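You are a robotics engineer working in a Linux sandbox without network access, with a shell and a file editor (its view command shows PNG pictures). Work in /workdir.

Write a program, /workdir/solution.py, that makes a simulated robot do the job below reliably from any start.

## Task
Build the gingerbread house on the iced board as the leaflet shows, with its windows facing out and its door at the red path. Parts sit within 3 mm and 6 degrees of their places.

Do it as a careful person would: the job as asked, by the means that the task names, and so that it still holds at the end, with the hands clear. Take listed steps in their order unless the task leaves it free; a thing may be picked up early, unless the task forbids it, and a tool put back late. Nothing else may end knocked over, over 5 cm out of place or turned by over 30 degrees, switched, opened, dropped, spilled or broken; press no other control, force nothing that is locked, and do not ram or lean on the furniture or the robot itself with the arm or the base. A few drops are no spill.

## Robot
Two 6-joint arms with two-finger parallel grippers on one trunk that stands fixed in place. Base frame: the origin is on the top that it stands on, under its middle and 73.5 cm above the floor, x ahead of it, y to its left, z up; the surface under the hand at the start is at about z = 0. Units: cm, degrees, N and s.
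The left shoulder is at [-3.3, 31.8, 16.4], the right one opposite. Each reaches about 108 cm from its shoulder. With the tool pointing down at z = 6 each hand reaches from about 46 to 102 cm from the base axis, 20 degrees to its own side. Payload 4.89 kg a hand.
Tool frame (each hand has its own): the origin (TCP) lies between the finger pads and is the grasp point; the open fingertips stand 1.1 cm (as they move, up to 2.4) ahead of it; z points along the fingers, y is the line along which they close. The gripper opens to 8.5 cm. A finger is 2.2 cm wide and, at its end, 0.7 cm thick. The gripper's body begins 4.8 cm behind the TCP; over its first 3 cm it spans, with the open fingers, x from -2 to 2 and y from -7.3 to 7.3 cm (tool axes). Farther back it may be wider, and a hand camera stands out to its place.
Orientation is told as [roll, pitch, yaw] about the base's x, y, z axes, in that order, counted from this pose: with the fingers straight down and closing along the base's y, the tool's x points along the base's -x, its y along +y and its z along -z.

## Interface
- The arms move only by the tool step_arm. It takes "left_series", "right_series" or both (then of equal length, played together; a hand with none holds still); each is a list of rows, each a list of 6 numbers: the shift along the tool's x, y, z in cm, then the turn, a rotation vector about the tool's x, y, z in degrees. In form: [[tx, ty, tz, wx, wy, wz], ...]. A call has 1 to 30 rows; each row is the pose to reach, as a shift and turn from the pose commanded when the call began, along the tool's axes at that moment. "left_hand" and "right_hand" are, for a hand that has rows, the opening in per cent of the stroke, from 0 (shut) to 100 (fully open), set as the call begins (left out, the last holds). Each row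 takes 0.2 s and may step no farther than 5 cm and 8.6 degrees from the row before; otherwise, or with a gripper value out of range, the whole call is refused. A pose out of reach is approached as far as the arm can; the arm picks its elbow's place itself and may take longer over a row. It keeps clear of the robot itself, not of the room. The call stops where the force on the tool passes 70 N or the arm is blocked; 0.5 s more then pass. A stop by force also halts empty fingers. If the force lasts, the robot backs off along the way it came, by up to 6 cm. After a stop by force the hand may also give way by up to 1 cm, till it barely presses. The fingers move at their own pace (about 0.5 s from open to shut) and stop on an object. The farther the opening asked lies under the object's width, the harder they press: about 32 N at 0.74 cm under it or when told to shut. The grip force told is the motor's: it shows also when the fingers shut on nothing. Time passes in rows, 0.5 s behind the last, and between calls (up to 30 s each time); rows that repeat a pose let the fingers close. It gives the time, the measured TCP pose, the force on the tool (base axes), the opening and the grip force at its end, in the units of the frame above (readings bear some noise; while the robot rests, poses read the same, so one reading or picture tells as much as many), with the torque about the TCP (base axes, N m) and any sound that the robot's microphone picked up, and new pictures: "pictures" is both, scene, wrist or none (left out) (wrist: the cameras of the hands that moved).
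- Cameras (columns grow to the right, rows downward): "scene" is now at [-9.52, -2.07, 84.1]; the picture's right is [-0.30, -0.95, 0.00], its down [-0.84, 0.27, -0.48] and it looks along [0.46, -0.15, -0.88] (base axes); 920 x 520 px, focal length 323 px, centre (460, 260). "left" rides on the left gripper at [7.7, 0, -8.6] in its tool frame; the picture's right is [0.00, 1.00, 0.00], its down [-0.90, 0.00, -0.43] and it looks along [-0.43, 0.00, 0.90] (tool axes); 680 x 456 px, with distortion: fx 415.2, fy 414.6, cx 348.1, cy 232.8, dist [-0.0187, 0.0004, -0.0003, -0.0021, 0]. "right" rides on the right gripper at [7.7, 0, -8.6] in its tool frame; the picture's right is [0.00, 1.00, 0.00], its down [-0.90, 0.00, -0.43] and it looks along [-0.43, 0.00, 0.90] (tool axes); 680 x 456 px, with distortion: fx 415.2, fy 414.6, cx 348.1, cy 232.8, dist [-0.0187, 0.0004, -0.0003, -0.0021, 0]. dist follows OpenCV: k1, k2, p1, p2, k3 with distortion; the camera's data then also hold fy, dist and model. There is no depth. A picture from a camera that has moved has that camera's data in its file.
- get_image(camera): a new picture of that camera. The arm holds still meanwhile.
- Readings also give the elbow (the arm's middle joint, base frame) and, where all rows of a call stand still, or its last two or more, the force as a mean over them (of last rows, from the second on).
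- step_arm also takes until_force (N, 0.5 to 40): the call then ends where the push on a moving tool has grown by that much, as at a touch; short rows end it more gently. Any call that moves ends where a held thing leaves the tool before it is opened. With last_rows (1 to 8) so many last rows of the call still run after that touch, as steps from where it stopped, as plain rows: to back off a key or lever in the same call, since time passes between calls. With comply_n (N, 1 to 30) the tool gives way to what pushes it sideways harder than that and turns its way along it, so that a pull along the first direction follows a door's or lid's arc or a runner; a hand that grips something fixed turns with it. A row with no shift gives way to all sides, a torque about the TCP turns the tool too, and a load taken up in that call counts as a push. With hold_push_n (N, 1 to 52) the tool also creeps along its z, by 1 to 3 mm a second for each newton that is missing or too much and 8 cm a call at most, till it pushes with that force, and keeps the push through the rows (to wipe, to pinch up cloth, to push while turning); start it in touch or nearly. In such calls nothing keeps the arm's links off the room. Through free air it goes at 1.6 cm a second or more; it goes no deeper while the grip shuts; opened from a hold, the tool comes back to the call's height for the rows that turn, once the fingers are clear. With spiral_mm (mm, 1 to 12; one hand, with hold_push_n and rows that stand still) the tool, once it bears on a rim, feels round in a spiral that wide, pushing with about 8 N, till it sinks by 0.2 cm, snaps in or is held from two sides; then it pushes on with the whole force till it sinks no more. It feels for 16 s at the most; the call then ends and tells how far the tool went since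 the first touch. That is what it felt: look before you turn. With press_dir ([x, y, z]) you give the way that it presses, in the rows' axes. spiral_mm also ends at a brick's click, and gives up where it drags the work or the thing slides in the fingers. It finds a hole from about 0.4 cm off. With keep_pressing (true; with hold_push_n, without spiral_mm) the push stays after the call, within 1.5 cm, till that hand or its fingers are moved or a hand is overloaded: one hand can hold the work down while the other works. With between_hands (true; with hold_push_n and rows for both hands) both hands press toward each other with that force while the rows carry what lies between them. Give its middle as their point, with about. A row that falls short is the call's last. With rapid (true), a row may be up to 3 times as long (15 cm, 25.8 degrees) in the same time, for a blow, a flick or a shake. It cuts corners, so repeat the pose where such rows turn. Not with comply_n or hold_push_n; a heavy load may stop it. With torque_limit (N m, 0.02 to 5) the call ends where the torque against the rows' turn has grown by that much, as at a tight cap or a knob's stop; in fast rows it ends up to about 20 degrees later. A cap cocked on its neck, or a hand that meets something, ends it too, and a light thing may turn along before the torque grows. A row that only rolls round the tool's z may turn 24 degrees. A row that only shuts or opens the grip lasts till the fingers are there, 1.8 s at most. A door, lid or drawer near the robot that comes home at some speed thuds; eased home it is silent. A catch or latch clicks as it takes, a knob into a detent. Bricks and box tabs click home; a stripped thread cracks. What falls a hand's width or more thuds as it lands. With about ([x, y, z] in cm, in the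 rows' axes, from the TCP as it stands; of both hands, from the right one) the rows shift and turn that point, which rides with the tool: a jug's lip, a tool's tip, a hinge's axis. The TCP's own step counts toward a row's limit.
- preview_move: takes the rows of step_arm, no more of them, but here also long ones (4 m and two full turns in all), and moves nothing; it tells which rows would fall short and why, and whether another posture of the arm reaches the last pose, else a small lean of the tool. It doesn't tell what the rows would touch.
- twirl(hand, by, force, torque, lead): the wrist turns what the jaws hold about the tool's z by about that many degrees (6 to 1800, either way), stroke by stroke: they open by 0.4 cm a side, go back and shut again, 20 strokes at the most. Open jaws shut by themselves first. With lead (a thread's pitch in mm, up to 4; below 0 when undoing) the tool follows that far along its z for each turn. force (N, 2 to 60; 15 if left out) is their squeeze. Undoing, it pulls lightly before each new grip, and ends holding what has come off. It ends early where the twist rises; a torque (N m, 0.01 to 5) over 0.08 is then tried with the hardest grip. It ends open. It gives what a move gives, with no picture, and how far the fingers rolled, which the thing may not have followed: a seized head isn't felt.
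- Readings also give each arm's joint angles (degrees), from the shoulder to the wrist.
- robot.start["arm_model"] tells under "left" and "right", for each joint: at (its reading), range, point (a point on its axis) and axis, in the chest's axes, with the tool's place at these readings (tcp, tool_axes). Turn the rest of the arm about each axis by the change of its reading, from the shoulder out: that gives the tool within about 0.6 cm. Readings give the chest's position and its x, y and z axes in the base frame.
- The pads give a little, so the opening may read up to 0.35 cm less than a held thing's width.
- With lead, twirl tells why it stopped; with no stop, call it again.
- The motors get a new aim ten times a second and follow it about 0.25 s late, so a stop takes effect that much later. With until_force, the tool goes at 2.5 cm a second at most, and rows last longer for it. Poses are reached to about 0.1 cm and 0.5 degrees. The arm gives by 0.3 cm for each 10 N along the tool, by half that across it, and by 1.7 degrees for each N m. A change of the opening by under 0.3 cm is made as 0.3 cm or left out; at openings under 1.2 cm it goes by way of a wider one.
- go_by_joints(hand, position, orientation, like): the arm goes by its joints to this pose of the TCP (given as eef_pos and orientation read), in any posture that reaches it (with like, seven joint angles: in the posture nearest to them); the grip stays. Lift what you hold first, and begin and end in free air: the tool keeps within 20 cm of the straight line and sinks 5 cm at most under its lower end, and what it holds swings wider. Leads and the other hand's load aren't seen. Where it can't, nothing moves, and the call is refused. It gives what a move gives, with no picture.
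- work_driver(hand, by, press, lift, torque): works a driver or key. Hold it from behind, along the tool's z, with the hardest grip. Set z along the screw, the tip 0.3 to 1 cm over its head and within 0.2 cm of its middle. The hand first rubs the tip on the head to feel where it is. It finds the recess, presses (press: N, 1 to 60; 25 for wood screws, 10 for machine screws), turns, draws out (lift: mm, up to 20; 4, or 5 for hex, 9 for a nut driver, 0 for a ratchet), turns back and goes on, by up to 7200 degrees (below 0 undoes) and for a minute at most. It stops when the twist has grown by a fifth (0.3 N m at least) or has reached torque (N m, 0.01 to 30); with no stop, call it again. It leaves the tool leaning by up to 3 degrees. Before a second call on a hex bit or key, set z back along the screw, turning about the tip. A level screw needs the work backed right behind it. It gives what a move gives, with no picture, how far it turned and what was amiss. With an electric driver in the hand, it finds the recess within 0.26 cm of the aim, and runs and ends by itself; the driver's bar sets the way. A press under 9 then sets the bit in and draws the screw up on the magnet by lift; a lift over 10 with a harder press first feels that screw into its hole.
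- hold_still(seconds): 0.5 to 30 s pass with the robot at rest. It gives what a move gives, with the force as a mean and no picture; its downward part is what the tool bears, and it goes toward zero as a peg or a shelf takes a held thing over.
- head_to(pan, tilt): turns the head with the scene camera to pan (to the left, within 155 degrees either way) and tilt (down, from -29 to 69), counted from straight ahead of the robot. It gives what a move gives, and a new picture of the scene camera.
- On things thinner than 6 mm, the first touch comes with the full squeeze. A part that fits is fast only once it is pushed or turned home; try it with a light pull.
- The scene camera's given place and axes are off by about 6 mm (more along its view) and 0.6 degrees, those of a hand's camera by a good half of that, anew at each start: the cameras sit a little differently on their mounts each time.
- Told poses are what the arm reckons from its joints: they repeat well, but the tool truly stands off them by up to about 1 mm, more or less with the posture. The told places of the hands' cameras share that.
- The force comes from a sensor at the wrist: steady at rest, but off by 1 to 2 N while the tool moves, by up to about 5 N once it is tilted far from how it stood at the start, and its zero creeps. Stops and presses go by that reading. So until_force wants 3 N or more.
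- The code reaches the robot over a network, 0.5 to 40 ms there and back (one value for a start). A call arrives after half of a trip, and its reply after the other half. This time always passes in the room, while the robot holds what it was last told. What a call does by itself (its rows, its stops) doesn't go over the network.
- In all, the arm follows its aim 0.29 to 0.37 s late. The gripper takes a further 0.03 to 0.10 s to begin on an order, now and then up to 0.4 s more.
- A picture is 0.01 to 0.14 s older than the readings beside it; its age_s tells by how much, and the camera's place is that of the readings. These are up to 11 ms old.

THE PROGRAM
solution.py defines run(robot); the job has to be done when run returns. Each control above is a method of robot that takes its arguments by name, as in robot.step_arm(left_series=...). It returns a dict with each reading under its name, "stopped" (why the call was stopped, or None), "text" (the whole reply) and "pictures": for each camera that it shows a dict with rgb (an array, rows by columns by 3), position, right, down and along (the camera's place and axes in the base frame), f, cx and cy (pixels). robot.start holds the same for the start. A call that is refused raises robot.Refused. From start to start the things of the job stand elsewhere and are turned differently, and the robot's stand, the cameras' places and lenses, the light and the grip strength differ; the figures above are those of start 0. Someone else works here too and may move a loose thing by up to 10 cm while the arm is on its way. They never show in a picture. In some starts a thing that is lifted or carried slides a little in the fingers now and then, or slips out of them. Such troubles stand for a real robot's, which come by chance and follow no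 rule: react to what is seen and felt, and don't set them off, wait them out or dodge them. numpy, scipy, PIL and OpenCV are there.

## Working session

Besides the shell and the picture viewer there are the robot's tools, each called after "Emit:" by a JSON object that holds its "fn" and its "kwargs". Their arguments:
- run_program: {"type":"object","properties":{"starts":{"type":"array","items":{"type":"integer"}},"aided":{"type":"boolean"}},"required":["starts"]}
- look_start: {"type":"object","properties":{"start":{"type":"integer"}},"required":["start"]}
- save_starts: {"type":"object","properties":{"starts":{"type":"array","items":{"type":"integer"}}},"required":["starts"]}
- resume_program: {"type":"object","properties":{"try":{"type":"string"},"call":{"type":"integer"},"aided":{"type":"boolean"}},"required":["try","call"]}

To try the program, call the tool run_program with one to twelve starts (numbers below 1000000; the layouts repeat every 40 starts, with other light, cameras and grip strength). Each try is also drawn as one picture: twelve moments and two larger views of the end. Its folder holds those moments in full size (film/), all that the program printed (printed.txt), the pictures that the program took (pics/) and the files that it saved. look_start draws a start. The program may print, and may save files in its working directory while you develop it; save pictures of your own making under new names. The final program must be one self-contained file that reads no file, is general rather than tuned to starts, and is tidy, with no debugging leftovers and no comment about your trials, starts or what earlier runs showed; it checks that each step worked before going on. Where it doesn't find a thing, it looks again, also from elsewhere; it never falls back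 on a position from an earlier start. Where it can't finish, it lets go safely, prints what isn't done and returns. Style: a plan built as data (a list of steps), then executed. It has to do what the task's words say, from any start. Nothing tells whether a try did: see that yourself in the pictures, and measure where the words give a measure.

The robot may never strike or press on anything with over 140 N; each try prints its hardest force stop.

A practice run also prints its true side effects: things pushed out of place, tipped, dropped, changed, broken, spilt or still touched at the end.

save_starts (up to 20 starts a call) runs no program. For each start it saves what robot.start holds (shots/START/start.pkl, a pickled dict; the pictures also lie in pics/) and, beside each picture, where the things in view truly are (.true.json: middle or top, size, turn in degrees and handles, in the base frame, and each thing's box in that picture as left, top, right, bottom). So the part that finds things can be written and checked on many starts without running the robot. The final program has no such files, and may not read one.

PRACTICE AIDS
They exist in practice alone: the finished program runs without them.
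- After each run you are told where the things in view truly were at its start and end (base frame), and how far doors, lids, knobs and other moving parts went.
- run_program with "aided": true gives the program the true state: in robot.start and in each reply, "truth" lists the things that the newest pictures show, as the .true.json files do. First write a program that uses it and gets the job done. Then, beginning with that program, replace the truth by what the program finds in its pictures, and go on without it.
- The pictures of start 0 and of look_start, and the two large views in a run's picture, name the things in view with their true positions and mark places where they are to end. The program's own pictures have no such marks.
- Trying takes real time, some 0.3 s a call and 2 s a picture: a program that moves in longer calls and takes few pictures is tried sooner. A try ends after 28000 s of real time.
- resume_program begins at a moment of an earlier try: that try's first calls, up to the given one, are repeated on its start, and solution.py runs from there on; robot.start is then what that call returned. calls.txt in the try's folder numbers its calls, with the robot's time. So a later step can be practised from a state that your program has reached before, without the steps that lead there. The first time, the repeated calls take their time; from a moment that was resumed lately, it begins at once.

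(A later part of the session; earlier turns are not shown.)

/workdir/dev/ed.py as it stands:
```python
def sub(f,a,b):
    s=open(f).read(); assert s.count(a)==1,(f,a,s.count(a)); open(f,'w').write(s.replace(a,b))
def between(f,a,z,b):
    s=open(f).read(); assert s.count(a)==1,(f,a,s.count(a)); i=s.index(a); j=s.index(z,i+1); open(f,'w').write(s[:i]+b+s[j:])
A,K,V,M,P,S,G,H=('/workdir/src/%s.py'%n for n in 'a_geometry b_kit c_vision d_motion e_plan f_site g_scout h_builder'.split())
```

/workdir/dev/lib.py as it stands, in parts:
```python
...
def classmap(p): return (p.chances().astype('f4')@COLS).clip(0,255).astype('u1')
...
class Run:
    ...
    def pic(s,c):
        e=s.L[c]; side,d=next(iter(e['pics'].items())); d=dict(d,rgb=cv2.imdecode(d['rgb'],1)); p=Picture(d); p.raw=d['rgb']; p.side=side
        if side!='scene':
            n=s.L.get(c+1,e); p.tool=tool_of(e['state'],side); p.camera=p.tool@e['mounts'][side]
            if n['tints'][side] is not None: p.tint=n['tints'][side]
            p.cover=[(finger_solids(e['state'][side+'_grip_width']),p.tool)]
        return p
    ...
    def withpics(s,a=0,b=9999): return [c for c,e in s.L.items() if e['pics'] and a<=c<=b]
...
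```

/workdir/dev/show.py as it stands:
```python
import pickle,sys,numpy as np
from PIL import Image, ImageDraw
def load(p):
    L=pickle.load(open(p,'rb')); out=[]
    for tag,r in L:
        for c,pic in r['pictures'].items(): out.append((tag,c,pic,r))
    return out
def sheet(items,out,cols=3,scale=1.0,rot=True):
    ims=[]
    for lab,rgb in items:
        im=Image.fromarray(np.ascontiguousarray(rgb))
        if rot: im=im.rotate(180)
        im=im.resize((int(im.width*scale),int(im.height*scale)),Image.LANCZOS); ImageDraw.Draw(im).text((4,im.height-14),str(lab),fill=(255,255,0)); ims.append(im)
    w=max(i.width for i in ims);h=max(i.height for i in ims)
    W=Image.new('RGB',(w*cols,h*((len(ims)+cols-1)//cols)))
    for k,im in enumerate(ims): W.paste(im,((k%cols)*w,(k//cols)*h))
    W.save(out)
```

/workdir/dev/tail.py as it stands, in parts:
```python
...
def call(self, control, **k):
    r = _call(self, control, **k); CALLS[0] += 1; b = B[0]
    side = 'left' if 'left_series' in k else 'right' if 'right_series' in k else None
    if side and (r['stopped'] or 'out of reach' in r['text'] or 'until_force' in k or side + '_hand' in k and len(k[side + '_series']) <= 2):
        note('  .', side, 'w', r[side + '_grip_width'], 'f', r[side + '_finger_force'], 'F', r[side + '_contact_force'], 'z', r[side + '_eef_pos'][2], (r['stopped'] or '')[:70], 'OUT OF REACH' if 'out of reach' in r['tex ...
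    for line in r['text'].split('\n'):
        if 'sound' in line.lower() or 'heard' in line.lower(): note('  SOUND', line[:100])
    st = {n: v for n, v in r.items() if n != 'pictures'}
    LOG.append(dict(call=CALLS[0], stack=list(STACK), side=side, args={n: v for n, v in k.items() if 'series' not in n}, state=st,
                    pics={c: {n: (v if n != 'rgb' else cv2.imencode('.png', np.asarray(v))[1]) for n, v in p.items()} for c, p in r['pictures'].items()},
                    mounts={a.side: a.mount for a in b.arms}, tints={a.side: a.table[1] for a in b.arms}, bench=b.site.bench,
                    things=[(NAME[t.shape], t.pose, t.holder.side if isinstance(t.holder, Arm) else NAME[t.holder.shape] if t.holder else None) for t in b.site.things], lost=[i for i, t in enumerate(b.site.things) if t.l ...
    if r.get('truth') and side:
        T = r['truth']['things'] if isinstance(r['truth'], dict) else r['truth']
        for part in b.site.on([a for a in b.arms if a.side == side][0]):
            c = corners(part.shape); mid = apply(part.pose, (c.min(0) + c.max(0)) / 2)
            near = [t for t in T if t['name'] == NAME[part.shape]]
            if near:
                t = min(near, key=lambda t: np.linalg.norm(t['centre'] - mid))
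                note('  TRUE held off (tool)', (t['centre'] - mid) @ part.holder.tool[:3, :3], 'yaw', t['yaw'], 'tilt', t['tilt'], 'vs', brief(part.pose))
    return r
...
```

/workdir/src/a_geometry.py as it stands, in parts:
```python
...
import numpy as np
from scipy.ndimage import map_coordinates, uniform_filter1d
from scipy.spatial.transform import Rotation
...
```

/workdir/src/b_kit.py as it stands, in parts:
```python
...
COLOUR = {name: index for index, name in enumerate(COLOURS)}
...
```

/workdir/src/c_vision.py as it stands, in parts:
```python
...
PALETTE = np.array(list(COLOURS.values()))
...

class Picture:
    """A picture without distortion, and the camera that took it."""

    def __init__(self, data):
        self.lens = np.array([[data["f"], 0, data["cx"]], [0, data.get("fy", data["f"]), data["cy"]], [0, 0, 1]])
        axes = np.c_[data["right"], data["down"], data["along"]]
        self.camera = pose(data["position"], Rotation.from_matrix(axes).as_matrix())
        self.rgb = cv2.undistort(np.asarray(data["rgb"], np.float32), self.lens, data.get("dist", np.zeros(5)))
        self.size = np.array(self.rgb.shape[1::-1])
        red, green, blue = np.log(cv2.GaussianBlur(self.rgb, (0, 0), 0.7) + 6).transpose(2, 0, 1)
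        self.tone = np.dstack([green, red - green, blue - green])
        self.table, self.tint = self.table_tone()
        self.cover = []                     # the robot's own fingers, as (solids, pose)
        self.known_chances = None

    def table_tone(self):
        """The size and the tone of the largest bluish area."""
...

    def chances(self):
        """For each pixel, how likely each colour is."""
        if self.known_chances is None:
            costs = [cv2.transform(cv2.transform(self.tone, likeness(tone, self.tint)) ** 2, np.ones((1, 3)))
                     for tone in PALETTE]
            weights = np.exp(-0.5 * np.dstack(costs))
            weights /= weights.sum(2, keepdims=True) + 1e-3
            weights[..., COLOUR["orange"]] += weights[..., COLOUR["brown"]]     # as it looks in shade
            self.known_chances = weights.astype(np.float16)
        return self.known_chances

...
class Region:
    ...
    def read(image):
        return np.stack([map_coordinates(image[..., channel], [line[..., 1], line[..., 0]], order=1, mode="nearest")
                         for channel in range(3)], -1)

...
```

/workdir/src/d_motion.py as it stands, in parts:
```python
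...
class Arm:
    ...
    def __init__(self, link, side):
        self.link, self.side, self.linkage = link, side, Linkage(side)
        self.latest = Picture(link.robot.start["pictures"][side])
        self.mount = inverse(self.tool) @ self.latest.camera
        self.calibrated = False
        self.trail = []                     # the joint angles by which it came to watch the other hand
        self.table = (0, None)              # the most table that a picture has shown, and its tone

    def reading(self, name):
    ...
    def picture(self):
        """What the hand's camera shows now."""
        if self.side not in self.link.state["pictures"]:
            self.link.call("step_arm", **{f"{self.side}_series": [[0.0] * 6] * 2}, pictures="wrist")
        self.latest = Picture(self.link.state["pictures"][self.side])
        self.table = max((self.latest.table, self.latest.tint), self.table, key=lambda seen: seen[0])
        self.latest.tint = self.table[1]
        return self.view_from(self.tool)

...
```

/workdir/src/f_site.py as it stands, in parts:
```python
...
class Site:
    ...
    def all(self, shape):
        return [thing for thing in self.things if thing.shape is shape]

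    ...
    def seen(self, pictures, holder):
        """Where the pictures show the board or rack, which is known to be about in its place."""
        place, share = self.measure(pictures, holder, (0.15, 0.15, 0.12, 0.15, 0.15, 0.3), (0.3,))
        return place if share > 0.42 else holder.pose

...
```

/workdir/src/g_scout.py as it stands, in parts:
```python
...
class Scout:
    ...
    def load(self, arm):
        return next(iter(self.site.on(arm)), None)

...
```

```bash
cd /workdir; grep -n "choose\|SETBACK\|NOTED\|SOUND\|lower" runs/052_start207/trace.txt | cut -c1-170 | head -70; grep -n "identify\|confirm" runs/052_start205/trace.txt | cut -c1-120 | head -50
```

```text
34:  [28 114s] choose left wall -> (Move(0.70 left wall <23.45,-18.48,0.44 h-90.2 t0.1> grasp0.6<0.00,0.00,6.25 h180.0 t0.0> to wall<36.17,-35.84,1.42 h-178.2 t0.0>)) 
78:      [49 207s] lower left wall <36.19,-35.89,1.45 h-178.3 t0.1> [ 0. -0.  1.] .. -> 0.82 
96:      [62 250s] lower left wall <36.22,-35.90,1.44 h-178.2 t0.1> [ 0. -0.  1.] .. -> 0.75 
102:      [66 255s] lower left wall <36.35,-35.90,1.44 h-178.2 t0.1> [ 0. -0.  1.] .. -> 0.63 
108:      [70 261s] lower left wall <36.10,-35.90,1.44 h-178.2 t0.1> [ 0. -0.  1.] .. -> 0.60 
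114:      [74 267s] lower left wall <36.22,-36.02,1.44 h-178.2 t0.1> [ 0. -0.  1.] .. -> 0.60 
120:      [78 273s] lower left wall <36.22,-35.79,1.44 h-178.2 t0.1> [ 0. -0.  1.] .. -> 0.63 
126:      [82 279s] lower left wall <36.35,-36.01,1.44 h-178.2 t0.1> [ 0. -0.  1.] .. -> 0.60 
132:      [86 285s] lower left wall <36.34,-35.78,1.44 h-178.2 t0.1> [ 0. -0.  1.] .. -> 0.61 
138:      [90 291s] lower left wall <36.10,-36.02,1.44 h-178.2 t0.1> [ 0. -0.  1.] .. -> 0.55 
144:      [94 296s] lower left wall <36.09,-35.79,1.44 h-178.2 t0.1> [ 0. -0.  1.] .. -> 0.57 
150:      [98 302s] lower left wall <36.47,-35.89,1.44 h-178.2 t0.1> [ 0. -0.  1.] .. -> 0.62 
156:      [102 309s] lower left wall <35.97,-35.91,1.44 h-178.2 t0.1> [ 0. -0.  1.] .. -> 0.30 
168:    [112 342s] NOTED wall <36.08,-35.92,1.39 h-178.4 t0.6> left wall (array([ 0.03, -0.01,  0.01]), -178.0, 0)
171:  [112 342s] choose right wall -> (Move(2.74 right wall <29.54,-18.47,0.43 h-90.0 t0.3> grasp0.6<2.35,0.00,6.20 h180.0 t15.0> to wall<36.45,-43.10,1.43 h1.8 t0.1>)) 
211:      [128 386s] lower right wall <36.39,-43.05,1.37 h1.9 t0.1> [-0. -0.  1.] .. -> 0.12 
220:    [132 391s] NOTED wall <36.39,-43.05,1.37 h1.9 t0.1> right wall (array([-0.09, -0.05,  0.03]), 2.0, 0)
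223:  [132 391s] choose window gable -> (Move(1.28 right gable <41.53,-18.53,0.40 h-90.0 t0.1> grasp0.6<0.00,0.00,8.55 h-0.0 t0.0> to gable<40.27,-39.32,1.37 h91.9 t0.1>)
264:      [149 443s] lower right gable <40.24,-39.32,1.40 h91.9 t0.1> [-0. -0.  1.] .. -> 2.50 
275:      [155 450s] lower right gable <40.24,-39.32,1.40 h91.9 t0.1> [-0. -0.  1.] .. -> 2.87 
286:      [161 458s] lower right gable <40.23,-39.19,1.40 h91.9 t0.1> [-0. -0.  1.] .. -> 3.21 
300:    [174 494s] NOTED gable <40.24,-39.98,3.70 h91.8 t3.2> askew True depth 6.0 (array([-0.03,  0.04,  0.06]), 92.0, 3)
315:      [186 553s] NOTED wall <36.16,-35.69,1.47 h-177.5 t17.1> askew True depth 0.0 (array([ 0.02, -0.03, -0.04]), -178.0, 17)
324:      [194 600s] NOTED wall <36.34,-42.73,1.53 h1.9 t31.4> askew True depth 0.0 (array([ 0.  , -0.11,  0.01]), 2.0, 31)
327:  [194 600s] choose left wall -> (Move(1.46 right gable <40.24,-39.98,3.70 h91.8 t3.2> grasp0.6<0.00,0.00,8.55 h-0.0 t0.0> to gable<41.45,-18.48,0.42 h-89.9 t0.1>)) 
368:      [210 655s] lower right gable <41.47,-18.45,0.32 h-89.9 t0.1> [-0. -0.  1.] .. -> 0.12 
377:    [214 661s] NOTED gable <41.47,-18.45,0.32 h-89.9 t0.1> askew False depth 1.2 (array([0.04, 0.17, 0.13]), -90.0, 0)
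383:    [223 698s] NOTED wall <36.10,-35.80,1.38 h-177.9 t16.0> askew True depth 0.7 (array([0.06, 0.03, 0.03]), -178.0, 17)
386:    [229 725s] NOTED wall <36.34,-42.84,1.50 h2.9 t31.2> askew True depth 0.0 (array([ 0.01, -0.  ,  0.04]), 2.0, 31)
388:  [229 725s] choose left wall -> (Move(1.08 right wall <36.10,-35.80,1.38 h-177.9 t16.0> grasp0.6<0.00,0.00,6.25 h180.0 t0.0> to wall<36.12,-35.81,1.39 h-178.2 t0.1>)
426:      [244 774s] lower right wall <36.16,-35.89,1.40 h-178.0 t0.2> [ 0. -0.  1.] .. -> 0.68 
437:      [250 787s] lower right wall <36.16,-35.89,1.40 h-178.0 t0.2> [ 0. -0.  1.] .. -> 0.15 
446:    [254 793s] NOTED wall <36.16,-35.89,1.40 h-178.0 t0.2> left wall (array([ 0.04, -0.  ,  0.  ]), -178.0, 0)
452:    [263 829s] NOTED wall <36.36,-42.82,1.51 h2.8 t31.3> askew True depth 0.0 (array([ 0.  , -0.03,  0.03]), 2.0, 31)
465:  [269 860s] choose right wall -> (Move(0.31 right wall <36.36,-42.82,1.51 h2.8 t31.3> grasp0.6<0.00,0.00,6.25 h180.0 t0.0> to wall<36.36,-43.04,1.40 h1.7 t0.2>)) 
503:      [283 897s] lower right wall <36.38,-43.05,1.38 h2.0 t0.1> [ 0. -0.  1.] .. -> 0.14 
512:    [287 902s] NOTED wall <36.38,-43.05,1.38 h2.0 t0.1> right wall (array([0.02, 0.05, 0.02]), 2.0, 0)
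534:  [296 937s] choose window gable -> (Move(1.22 right gable <41.47,-18.45,0.32 h-89.9 t0.1> grasp0.6<0.00,0.00,8.55 h-0.0 t0.0> to gable<40.27,-39.30,1.43 h91.9 t0.1>)
577:      [313 988s] lower right gable <40.27,-39.33,1.41 h91.9 t0.2> [ 0. -0.  1.] .. -> 0.15 
586:    [317 994s] NOTED gable <40.27,-39.33,1.41 h91.9 t0.2> window gable (array([0.03, 0.05, 0.04]), 92.0, 0)
589:  [317 994s] choose door gable -> (Move(0.69 right gable <35.48,-18.43,0.44 h-90.0 t0.2> grasp0.6<0.00,0.00,8.15 h180.0 t0.0> to gable<32.27,-39.59,1.41 h-88.1 t0.2>)
631:      [334 1043s] lower right gable <32.26,-39.61,1.36 h-88.1 t0.2> [-0. -0.  1.] .. -> 0.38 
642:      [340 1051s] lower right gable <32.26,-39.61,1.36 h-88.1 t0.2> [-0. -0.  1.] .. -> 0.35 
651:    [344 1056s] NOTED gable <32.26,-39.61,1.36 h-88.1 t0.2> door gable (array([-0.05, -0.08,  0.04]), -88.0, 0)
654:  [344 1056s] choose left roof -> (Move(1.44 right roof <32.90,-70.94,0.03 h160.5 t0.0> grasp1.64<-0.31,0.00,3.20 h90.0 t0.0> to roof<36.13,-36.13,8.08 h91.8 t39.8>))
691:      [361 1108s] lower right roof <36.13,-36.07,8.16 h91.8 t40.0> [-0.02  0.64  0.77] .. -> -0.08 
700:    [365 1114s] NOTED roof <36.13,-36.07,8.16 h91.8 t40.0> left roof (array([-0.  , -0.04, -0.1 ]), 92.0, 40)
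703:  [365 1114s] choose right roof -> (Move(2.40 right roof <11.81,-64.86,0.01 h-107.9 t0.0> grasp1.64<-0.22,0.34,3.40 h-105.0 t15.0> to roof<36.35,-42.79,8.17 h-88.0 t4
742:      [384 1162s] lower right roof <36.37,-42.84,8.13 h-87.8 t39.8> [ 0.02 -0.64  0.77] .. -> 0.09 
751:    [388 1168s] NOTED roof <36.37,-42.84,8.13 h-87.8 t39.8> right roof (array([ 0.01, -0.06, -0.08]), -88.0, 40)
754:  [388 1168s] choose ridge wafer -> (Move(6.33 left wafer <19.73,-40.60,-0.02 h175.3 t0.0> grasp2.2<-0.00,-3.67,2.92 h-90.0 t30.0> to wafer<36.24,-39.47,10.97 h-87.9 
788:      [404 1228s] lower left wafer <36.29,-39.38,10.94 h-88.2 t0.2> [ 0. -0.  1.] .. -> -0.04 
800:    [416 1270s] NOTED wafer <36.08,-39.44,10.90 h-88.5 t0.3> ridge wafer (array([0.02, 0.05, 0.05]), 91.0, 0)
803:  [416 1270s] choose chimney -> (Move(2.40 right chimney <17.09,-22.05,-0.01 h16.6 t0.0> grasp2.0<0.35,0.00,3.25 h180.0 t15.0> to chimney<40.29,-39.26,12.43 h-88.2 t0
839:      [431 1312s] lower right chimney <40.23,-39.28,12.47 h-88.1 t0.1> [-0.  0.  1.] .. -> -0.07 
848:    [435 1318s] NOTED chimney <40.23,-39.28,12.47 h-88.1 t0.1> chimney (array([ 0.07, -0.02, -0.07]), -88.0, 0)
851:  [435 1318s] choose left tree -> (Move(0.55 right tree <43.50,-58.72,0.37 h-90.0 t0.0> grasp0.6<0.00,0.00,5.95 h180.0 t0.0> to tree<31.45,-30.59,1.40 h-88.1 t0.1>)) 
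898:      [454 1371s] lower right tree <31.49,-30.61,1.39 h-87.9 t0.1> [-0.  0.  1.] .. -> 0.14 
910:    [463 1398s] NOTED tree <31.42,-30.68,1.40 h-89.8 t0.8> left tree (array([0.04, 0.08, 0.01]), -88.0, 0)
913:  [463 1398s] choose right tree -> (Move(0.52 right tree <43.52,-65.51,0.41 h-90.0 t0.2> grasp0.6<0.00,0.00,5.95 h-0.0 t0.0> to tree<39.64,-48.33,1.40 h-87.9 t0.1>)) 
952:      [478 1448s] lower right tree <39.53,-48.34,1.37 h-88.1 t0.1> [-0.  0.  1.] .. -> 0.12 
962:    [482 1453s] NOTED tree <39.55,-48.34,1.38 h-88.1 t0.2> right tree (array([-0.05, -0.06,  0.02]), -88.0, 0)
965:  [482 1453s] choose lollipop -> (Move(4.34 right lollipop <16.14,-49.42,1.06 h-166.4 t85.6> grasp2.2<-0.48,1.48,-0.96 h65.0 t47.8> to lollipop<27.81,-60.07,1.10 h135
993:      [495 1503s] lower right lollipop <27.81,-60.07,1.10 h135.0 t85.0> [0. 0. 1.] .. -> 0.15 
1004:    [506 1538s] NOTED lollipop <27.79,-60.01,1.12 h134.5 t84.3> askew True depth 0.0 (array([ 0.08,  0.06, -0.09]), 133.0, 95)
1029:  [512 1564s] choose lollipop -> (Move(1.43 right lollipop <27.79,-60.01,1.12 h134.5 t84.3> grasp2.2<0.00,1.70,0.72 h90.0 t55.0> to lollipop<30.72,-48.13,5.72 h166.8
1069:      [526 1609s] lower right lollipop <30.77,-48.08,5.67 h166.6 t0.0> [0. 0. 1.] .. -> 0.20 
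1079:    [532 1616s] NOTED lollipop <30.79,-48.06,5.72 h166.6 t0.1> lollipop (array([ 0.01, -0.14,  0.03]), -171.0, 1)
4:    [6 13s] identify  whole -> (<31.90,10.99,-1.21 h-89.6 t0.1> 0.60) cpu3.4
5:    [7 21s] identify  whole -> (<32.31,11.15,-0.46 h-89.7 t0.3> 0.42) cpu1.7
6:  [8 29s] identify  whole -> (None 0.00) 
7:  [8 29s] identify  whole -> (None 0.00) 
8:  [8 29s] identify  whole -> (<43.87,-28.59,-0.01 h91.5 t0.1> 0.20) 
9:  [8 29s] identify  whole -> (<57.42,0.02,0.01 h-50.6 t0.0> 0.01) 
10:  [8 29s] identify  whole -> (<57.42,0.02,0.01 h-50.6 t0.0> 0.01) 
11:  [8 29s] identify  whole -> (<63.74,-18.69,0.00 h44.1 t0.0> 0.09) 
12:  [8 29s] identify  whole -> (<50.35,-26.66,-0.04 h30.8 t0.0> 0.02) 
13:  [8 29s] identify  whole -> (<53.69,-36.00,1.09 h-53.0 t85.0> 0.06) 
14:  [9 38s] identify  whole -> (None 0.00) 
15:  [9 38s] identify  whole -> (None 0.00) 
16:  [9 38s] identify  whole -> (<43.59,-35.68,-0.30 h-89.6 t0.1> 0.41) 
17:  [9 38s] identify  whole -> (<11.57,-28.64,-0.24 h-177.2 t0.3> 0.39) 
18:  [9 38s] identify  whole -> (<11.57,-28.64,-0.24 h-177.2 t0.3> 0.39) 
19:  [9 38s] identify  whole -> (<10.96,-16.59,-0.36 h59.8 t0.1> 0.41) 
20:  [9 38s] identify  whole -> (<38.41,-31.89,0.02 h33.0 t0.0> 0.21) 
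21:  [9 38s] identify  whole -> (<30.80,-35.45,1.12 h-20.3 t85.0> 0.11) 
22:  [10 45s] identify  whole -> (None 0.00) 
23:  [10 45s] identify  whole -> (None 0.00) 
24:  [10 45s] identify  whole -> (<55.00,-2.21,-0.02 h128.4 t0.0> 0.01) 
25:  [10 45s] identify  whole -> (None 0.00) 
26:  [10 45s] identify  whole -> (None 0.00) 
27:  [10 45s] identify  whole -> (None 0.00) 
28:  [10 45s] identify  whole -> (<28.19,-10.79,0.02 h-6.2 t0.0> 0.15) 
29:  [10 45s] identify  whole -> (None 0.00) 
30:  [11 52s] identify  whole -> (None 0.00) 
31:  [11 52s] identify  whole -> (None 0.00) 
32:  [11 52s] identify  whole -> (<43.59,-35.82,-0.29 h-89.6 t0.2> 0.37) 
33:  [11 52s] identify  whole -> (<55.91,-26.53,0.01 h-157.1 t0.0> 0.02) 
34:  [11 52s] identify  whole -> (<55.91,-26.53,0.01 h-157.1 t0.0> 0.02) 
35:  [11 52s] identify  whole -> (<52.86,-24.23,0.01 h172.2 t0.0> 0.02) 
36:  [11 52s] identify  whole -> (<38.43,-32.18,0.01 h33.5 t0.0> 0.27) 
37:  [11 52s] identify  whole -> (<53.28,-36.43,1.12 h-16.8 t85.0> 0.09) 
38:  [13 62s] identify  whole -> (None 0.00) 
39:  [13 62s] identify  whole -> (None 0.00) 
40:  [13 62s] identify  whole -> (None 0.00) 
41:  [13 62s] identify  whole -> (None 0.00) 
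42:  [13 62s] identify  whole -> (None 0.00) 
43:  [13 62s] identify  whole -> (<7.83,-13.94,-0.04 h60.3 t0.0> 0.08) 
44:  [13 62s] identify  whole -> (None 0.00) 
45:  [13 62s] identify  whole -> (None 0.00) 
46:  [14 67s] identify  whole -> (None 0.00) 
47:  [14 67s] identify  whole -> (None 0.00) 
48:  [14 67s] identify  whole -> (None 0.00) 
49:  [14 67s] identify  whole -> (<11.12,-27.96,-0.34 h-177.1 t0.0> 0.45) 
50:  [14 67s] identify  whole -> (None 0.00) 
51:  [14 67s] identify  whole -> (<10.48,-15.91,-0.33 h59.4 t0.0> 0.50) 
52:  [14 67s] identify  whole -> (None 0.00) 
53:  [14 67s] identify  whole -> (None 0.00) 
```

```bash
cd /workdir; sed -n 54,110p runs/052_start205/trace.txt | cut -c1-110 | grep -v "None 0.00"; cat > /tmp/v.py <<'EOF'
exec(open('/workdir/dev/lib.py').read())
R=Run('052_start205'); cs=R.withpics(7,19); print(cs)
ims=[]
for c in cs[1:9]:
    p=R.pic(c); print(c,p.side,p.table,p.tint, p.table_tone()[1])
    ims.append(np.hstack([cv2.resize(np.clip(p.rgb,0,255).astype('u1'),None,fx=.45,fy=.45),cv2.resize(classmap(p),None,fx=.45,fy=.45)]))
Image.fromarray(np.vstack([np.hstack(ims[i:i+2]) for i in range(0,8,2)])).save('/tmp/a.png')
EOF
python /tmp/v.py
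```

```text
  [17 83s] identify  whole -> (<59.86,-27.21,-0.06 h-163.9 t0.0> 0.02) 
  [17 83s] identify  whole -> (<57.68,-32.52,-0.02 h-90.4 t0.0> 0.02) 
  [17 83s] identify  whole -> (<43.26,-35.77,-0.41 h-89.9 t0.1> 0.65) 
  [17 83s] identify  whole -> (<27.39,-35.47,-0.21 h79.9 t0.0> 0.68) 
  [17 83s] identify  whole -> (<38.19,-32.25,-0.06 h33.2 t0.0> 0.70) 
  [17 83s] identify  whole -> (<53.14,-36.70,1.06 h-115.4 t85.0> 0.67) 
  [18 93s] identify  whole -> (<35.78,-6.77,-0.01 h-3.1 t0.0> 0.03) 
  [18 93s] identify  whole -> (<35.29,-4.89,0.01 h-116.8 t0.0> 0.03) 
  [20 107s] identify  whole -> (<35.92,-10.37,-0.19 h-96.1 t0.2> 0.39) cpu2.4
  [20 107s] identify  whole -> (<39.40,-8.67,0.05 h-93.2 t0.1> 0.18) cpu1.2
[20 107s] do left wall
  [20 107s] clear_hands 
  [21 118s] identify  whole -> (<35.89,-10.16,-0.16 h-96.0 t0.1> 0.76) cpu2.8
  [21 118s] identify  whole -> (<58.87,-11.71,0.21 h-90.1 t0.1> 0.64) 
  [21 118s] calibrate right
    [27 144s] fit_views whole -> Fit([ 0.2  -0.5  -0.03 -0.01  0.   -0.29  0.21 -0.28 -0.44  0.02 -0.04  0.27]
    [27 144s] measure () rack -> (<43.48,-35.49,-0.02 h-90.1 t0.0> 0.94) 
    [27 144s] measure () roof -> (<27.59,-35.10,0.02 h79.6 t0.0> 0.98) 
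    [27 144s] measure () chimney -> (<38.47,-31.89,-0.00 h32.4 t0.0> 1.00) 
    [27 144s] measure () lollipop -> (<53.56,-36.46,1.10 h-115.5 t85.3> 0.97) 
    [27 144s] trace  -> (<53.58,-36.45,1.11 h-115.7 t85.6> 0.97) 
    [27 144s] measure () leaflet -> (<58.73,-11.64,-0.00 h-90.6 t0.0> 0.80) 
  [27 144s] calibrate left
    [36 182s] fit_views whole -> Fit([-0.07 -0.09 -0.02 -0.05  0.02  0.22  0.16 -0.15 -0.54  0.05 -0.1   0.16]
    [36 182s] measure () rack -> (<32.41,11.55,-0.05 h-89.9 t0.2> 0.93) 
    [36 182s] measure () roof -> (<11.42,-28.07,0.02 h-177.3 t0.0> 0.99) 
    [36 182s] measure () wafer -> (<10.79,-15.96,-0.01 h59.6 t0.0> 1.00) 
  [36 182s] choose left wall -> (Move(0.64 left wall <23.41,11.53,0.37 h-89.9 t0.2> grasp0.6<0.00,0.00,6.25 h1
  [36 182s] take left wall grasp0.6<0.00,0.00,6.25 h180.0 t0.0>
    [37 185s]   . left w 2.6 f 0.1 F [-0.5, 0.1, 0.3] z 15.2  
    [38 189s] sight  wall
      [38 189s] measure () rack -> (<32.45,11.56,-0.04 h-89.7 t0.1> 0.72) 
      [38 189s] measure () wall -> (<23.45,11.52,0.37 h-89.7 t0.1> 0.60) 
    [38 189s] sight  -> True 
    [39 192s]   . left w 2.6 f 0.2 F [-0.2, -0.9, -0.3] z 10.23  
    [39 192s] sight  wall
      [39 192s] measure () rack -> (<32.46,11.58,-0.02 h-89.8 t0.1> 0.71) 
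      [39 192s] measure () wall -> (<23.47,11.58,0.38 h-89.9 t0.0> 0.69) 
    [39 192s] sight  -> True 
    [40 196s]   . left w 2.6 f 0.2 F [0.6, -0.5, 0.1] z 6.65  
    [40 196s] sight  wall
      [40 196s] measure () rack -> (<32.46,11.61,-0.02 h-89.7 t0.3> 0.82) 
      [40 196s] measure () wall -> (<23.47,11.60,0.36 h-89.9 t0.2> 0.76) 
    [40 196s] sight  -> True 
    [41 197s]   . left w 2.6 f 0.1 F [0.7, -0.9, 0.1] z 6.65  
    [42 198s]   . left w 1.28 f 0.1 F [0.5, -0.8, 0.2] z 6.54  
    [43 200s]   . left w 0.55 f 5.5 F [0.1, -0.4, 0.0] z 6.64  
    [44 202s]   TRUE held off (tool) [-0.11 -0.02 -0.08] yaw -90.0 tilt 0 vs <23.41,11.52,4.52 h-90.2 t0.3>
  [44 202s] take  -> True 
  [44 202s] deliver left wall wall<35.67,-6.65,1.38 h173.9 t0.1>
    [44 202s] set_in left wall wall<35.67,-6.65,1.38 h173.9 t0.1>
      [44 202s] hover left wall wall<35.67,-6.65,1.38 h173.9 t0.1>
        [45 207s]   TRUE held off (tool) [-0.05 -0.01  0.01] yaw 174.0 tilt 1 vs <35.65,-6.60,5.11 h174.1 t0.4
        [45 207s] measure () board -> (<35.33,-10.30,0.00 h-96.2 t0.3> 0.99) 
      [45 207s] post_watcher left wall <35.71,-6.73,1.42 h173.8 t0.3>
      [47 217s] post_watcher  -> right 
      [48 218s]   TRUE held off (tool) [-0.04 -0.01  0.02] yaw 174.0 tilt 0 vs <35.64,-6.60,5.12 h174.1 t0.4>
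[7, 8, 9, 10, 11, 13, 14, 17, 18]
8 left 8947 [ 5.303 -0.101  0.021] [ 5.303 -0.101  0.021]
9 left 3730 [ 5.303 -0.101  0.021] [ 5.419 -0.102  0.021]
10 left 3265 [ 5.303 -0.101  0.021] [ 5.297 -0.099  0.016]
11 left 5004 [ 5.303 -0.101  0.021] [ 5.058 -0.111  0.041]
13 left 2306 [ 5.303 -0.101  0.021] [ 4.204 -0.124  0.053]
14 left 1807 [ 5.303 -0.101  0.021] [ 4.491 -0.031 -0.003]
17 right 5959 [ 5.278 -0.144  0.1  ] [ 5.278 -0.144  0.1  ]
18 right 9502 [ 5.215 -0.144  0.102] [ 5.215 -0.144  0.102]
```

View /tmp/a.png

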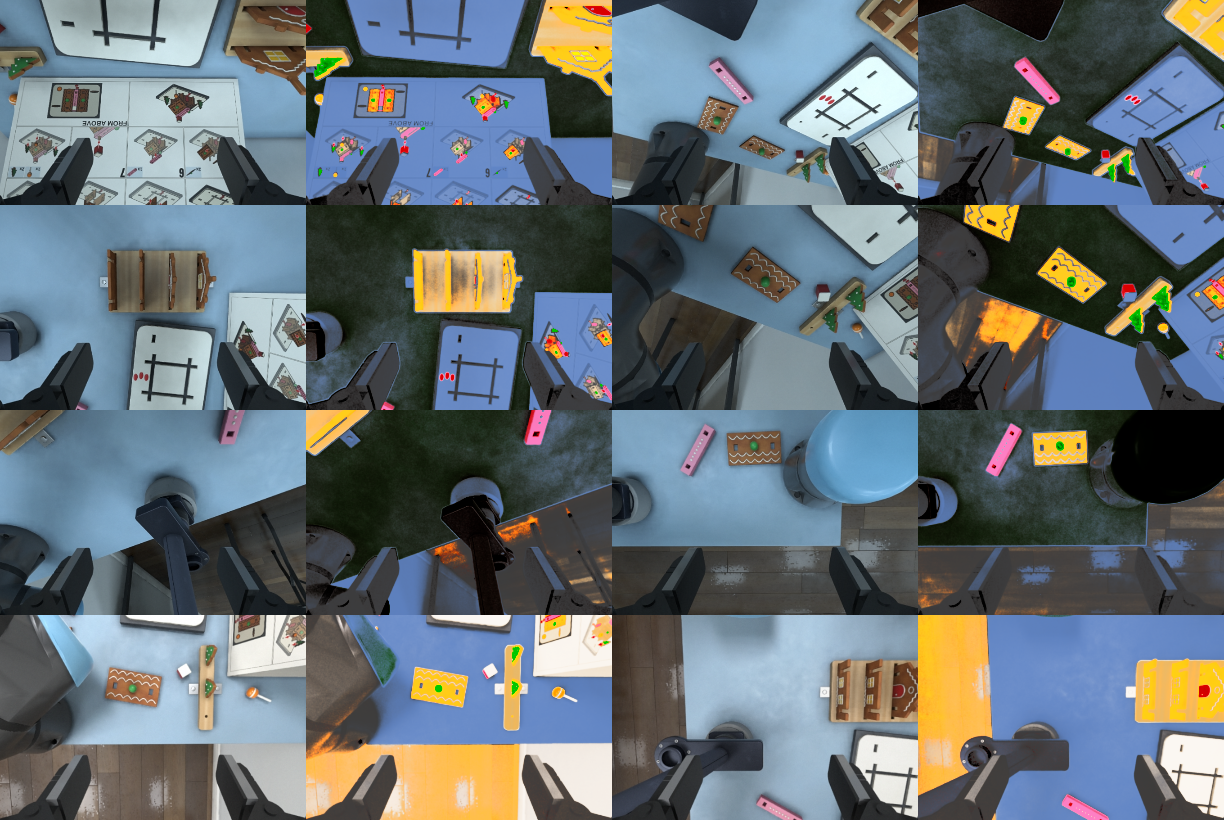

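```bash
cd /workdir; cat > dev/tones.py <<'EOF'
exec(open('/workdir/dev/lib.py').read())
out={}
for d in sorted(glob.glob('/workdir/runs/0[2-5]*_start*')):
    s=int(d.split('start')[-1]); fs=sorted(glob.glob(d+'/pics/*.png'))
    if len(fs)<40 or s in out: continue
    cams={}
    for f in fs[:70]:
        cam=f[:-4].split('_')[-1]
        if len(cams.setdefault(cam,[]))>=12: continue
        rgb=np.asarray(Image.open(f).convert('RGB'),np.float32)
        r,g,b=np.log(cv2.GaussianBlur(rgb,(0,0),.7)+6).transpose(2,0,1); cams[cam].append(np.dstack([g,r-g,b-g])[::8,::8].reshape(-1,3))
    out[s]=cams
pickle.dump(out,open('/tmp/tones.pkl','wb')); print(len(out),sorted(out))
EOF
ls runs/051_start205/pics | head -8; python dev/tones.py; ls shots | wc -l
```

```text
000_left.json
000_left.png
000_right.json
000_right.png
000_scene.json
000_scene.png
008_scene.json
008_scene.png
66 [0, 1, 3, 6, 7, 8, 9, 12, 13, 14, 15, 18, 22, 24, 28, 29, 30, 32, 33, 34, 35, 36, 37, 38, 39, 41, 42, 43, 44, 45, 46, 47, 48, 49, 50, 51, 52, 53, 54, 55, 56, 58, 60, 71, 72, 79, 200, 202, 205, 207, 208, 209, 212, 217, 218, 219, 220, 221, 222, 223, 224, 225, 229, 231, 232, 239]
40
```

```bash
cd /workdir; cat > /tmp/t.py <<'EOF'
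import pickle,numpy as np,cv2
from PIL import Image
D=pickle.load(open('/tmp/tones.pkl','rb'))
ims=[]
keys=[205,202,207,231,13,45,52,222]
for cam in('left','right','scene'):
    row=[]
    for s in keys:
        T=np.vstack(D[s][cam]); T=T[T[:,0]>4.35]
        H=np.histogram2d(T[:,2],T[:,1],bins=[np.arange(-.5,.45,.006),np.arange(-.55,.4,.006)])[0][::-1]
        im=cv2.applyColorMap((np.clip(np.sqrt(H/H.max()),0,1)*255).astype('u1'),cv2.COLORMAP_INFERNO)[...,::-1].copy()
        cv2.drawMarker(im,(int((-.13+.55)/.006),H.shape[0]-int((.075+.5)/.006)),(0,255,0),cv2.MARKER_CROSS,7)
        cv2.putText(im,f'{s}{cam[0]}',(2,12),0,.4,(255,255,255)); row.append(np.pad(im,((1,1),(1,1),(0,0)),constant_values=90))
    ims.append(np.hstack(row))
Image.fromarray(np.vstack(ims)).save('/tmp/a.png')
EOF
python /tmp/t.py
```

```text
(no output)
```

View /tmp/a.png

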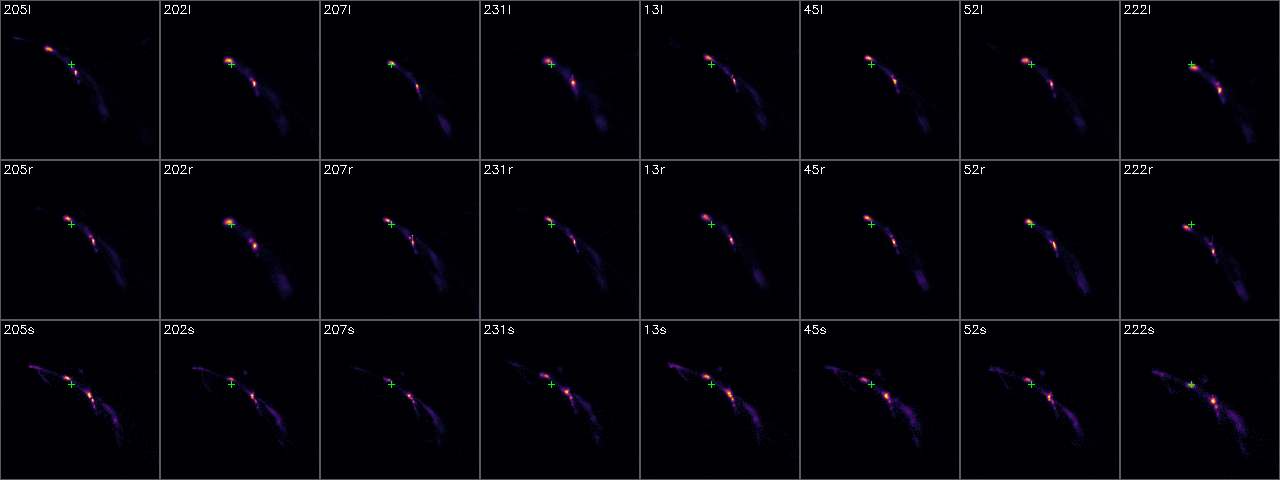

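```bash
cd /workdir; cat > /tmp/e.py <<'EOF'
exec(open('/workdir/dev/ed.py').read())
# --- colour cast
sub(A,'from scipy.ndimage import map_coordinates, uniform_filter1d','from scipy.ndimage import gaussian_filter, map_coordinates, uniform_filter1d')
sub(V,'''class Picture:
    """A picture without distortion, and the camera that took it."""

    def __init__(self, data):''','''def table_tone(tones):
    """The table's tone among a camera's pixels: a common bluish one, with the whites their usual step away."""
    tones, cells = tones[tones[:, 0] > 4.35], np.arange(-0.6, 0.6, 0.01)
    counts = gaussian_filter(np.histogram2d(*tones[:, 1:].T, np.r_[cells, 0.6] - 0.005)[0], 1.8)
    whites = np.roll(counts, np.rint(-100 * PALETTE[COLOUR["white"], 1:]).astype(int), (0, 1))
    usual = np.exp(-((cells[:, None] + 0.16) ** 2 + (cells - 0.1) ** 2) / (2 * 0.09 ** 2))
    best = np.unravel_index((usual * counts * (whites + 0.01 * counts.max())).argmax(), counts.shape)
    middle = np.r_[5.05, cells[list(best)]]
    for _ in range(3):
        near = (np.abs(tones - middle) < [0.7, 0.04, 0.04]).all(1)
        middle = np.median(tones[near], axis=0) if near.any() else middle
    return middle


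class Picture:
    """A picture without distortion, and the camera that took it; its colours are judged with earlier ones."""

    def __init__(self, data, earlier=()):''')
between(V,'        self.table, self.tint = self.table_tone()','    def chances(self):','''        self.samples = [*earlier, self.tone[::8, ::8].reshape(-1, 3)][:16]
        self.tint = table_tone(np.vstack(self.samples))
        self.cover = []                     # the robot's own fingers, as (solids, pose)
        self.known_chances = None

''')
sub(M,'''        self.table = (0, None)              # the most table that a picture has shown, and its tone
''','')
sub(M,'''        self.latest = Picture(self.link.state["pictures"][self.side])
        self.table = max((self.latest.table, self.latest.tint), self.table, key=lambda seen: seen[0])
        self.latest.tint = self.table[1]
''','''        self.latest = Picture(self.link.state["pictures"][self.side], self.latest.samples)
''')
sub('/workdir/dev/tail.py','a.table[1]','a.latest.tint')
EOF
python /tmp/e.py; cat > /tmp/t.py <<'EOF'
exec(open('/workdir/dev/lib.py').read())
D=pickle.load(open('/tmp/tones.pkl','rb')); rng=np.random.default_rng(0)
def old(tones):
    middle = np.array([5.05, -0.13, 0.075])
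    for width in (0.1, 0.07, 0.04, 0.04):
        near = (np.abs(tones - middle) < [0.7, width, width]).all(1)
        middle = np.median(tones[near], axis=0) if near.sum() > 50 else middle
    return near.sum(), middle
ref={}; dif=[]; t0=time.process_time()
for s in D:
    for cam,L in D[s].items():
        ref[s,cam]=table_tone(np.vstack(L)); o=max((old(t) for t in L),key=lambda x:x[0])[1]; dif.append(ref[s,cam]-o)
        if np.abs(dif[-1][1:]).max()>.02: print('differs',s,cam,ref[s,cam],o)
print('time',(time.process_time()-t0)/len(ref))
A=np.array(list(ref.values())); print('mean',A.mean(0),'sd',A.std(0),'min',A.min(0),'max',A.max(0)); print('vs old',np.mean(dif,0),np.std(dif,0))
print([ (k,v) for k,v in ref.items() if np.abs(v[1:]-A.mean(0)[1:]).max()>.06])
for size in (0,.1,.16):
    bad=Counter(); n=Counter()
    for (s,cam),r in ref.items():
        L=D[s][cam]; a=rng.uniform(0,6.28) if rng.random()<.4 else rng.choice([2.5,-.64]); sh=np.r_[0,(A.mean(0)-r)[1:]+size*np.array([np.cos(a),np.sin(a)])] if size else np.zeros(3)
        for k in ((2,3,5,12) if cam!='scene' else (-1,)):
            t=table_tone((np.vstack(L[:k]) if k>0 else L[-1])+sh); n[k]+=1; bad[k]+=np.abs(t-sh-r)[1:].max()>.04
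    print(size,{k:f'{bad[k]}/{n[k]}' for k in n})
EOF
python /tmp/t.py
```

```text
differs 42 scene [ 5.06  -0.186  0.106] [ 5.212 -0.045 -0.   ]
differs 71 scene [ 5.119 -0.194  0.124] [ 5.255 -0.069  0.025]
differs 12 scene [ 5.19  -0.164  0.09 ] [ 5.271 -0.031 -0.015]
differs 30 scene [ 5.108 -0.162  0.107] [ 5.141 -0.031  0.006]
differs 34 scene [ 5.193 -0.166  0.09 ] [ 5.219 -0.04  -0.008]
differs 35 scene [ 5.262 -0.164  0.097] [ 5.351 -0.03  -0.008]
differs 38 scene [ 5.193 -0.175  0.102] [ 5.307 -0.039 -0.002]
differs 45 scene [ 5.143 -0.17   0.095] [ 5.207 -0.036 -0.005]
differs 205 left [ 5.039 -0.262  0.159] [ 5.3   -0.101  0.021]
differs 231 scene [ 5.063 -0.161  0.119] [ 5.073 -0.035  0.022]
time 0.015856225328282826
mean [ 5.087 -0.132  0.079] sd [0.091 0.027 0.021] min [ 4.772 -0.262  0.017] max [ 5.338 -0.04   0.159]
vs old [-0.043 -0.007  0.004] [0.066 0.03  0.023]
[((55, 'left'), array([ 5.064, -0.04 ,  0.03 ], dtype=float32)), ((71, 'scene'), array([ 5.119, -0.194,  0.124], dtype=float32)), ((24, 'left'), array([ 5.107, -0.049,  0.029], dtype=float32)), ((33, 'scene'), array([ 5.052, -0.087,  0.017], dtype=float32)), ((200, 'left'), array([ 5.039, -0.204,  0.116], dtype=float32)), ((205, 'left'), array([ 5.039, -0.262,  0.159], dtype=float32)), ((212, 'left'), array([ 5.035, -0.199,  0.135], dtype=float32))]
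0 {2: '0/132', 3: '0/132', 5: '0/132', 12: '0/132', -1: '0/66'}
0.1 {2: '0/132', 3: '0/132', 5: '0/132', 12: '0/132', -1: '1/66'}
0.16 {2: '2/132', 3: '0/132', 5: '0/132', 12: '0/132', -1: '23/66'}
```

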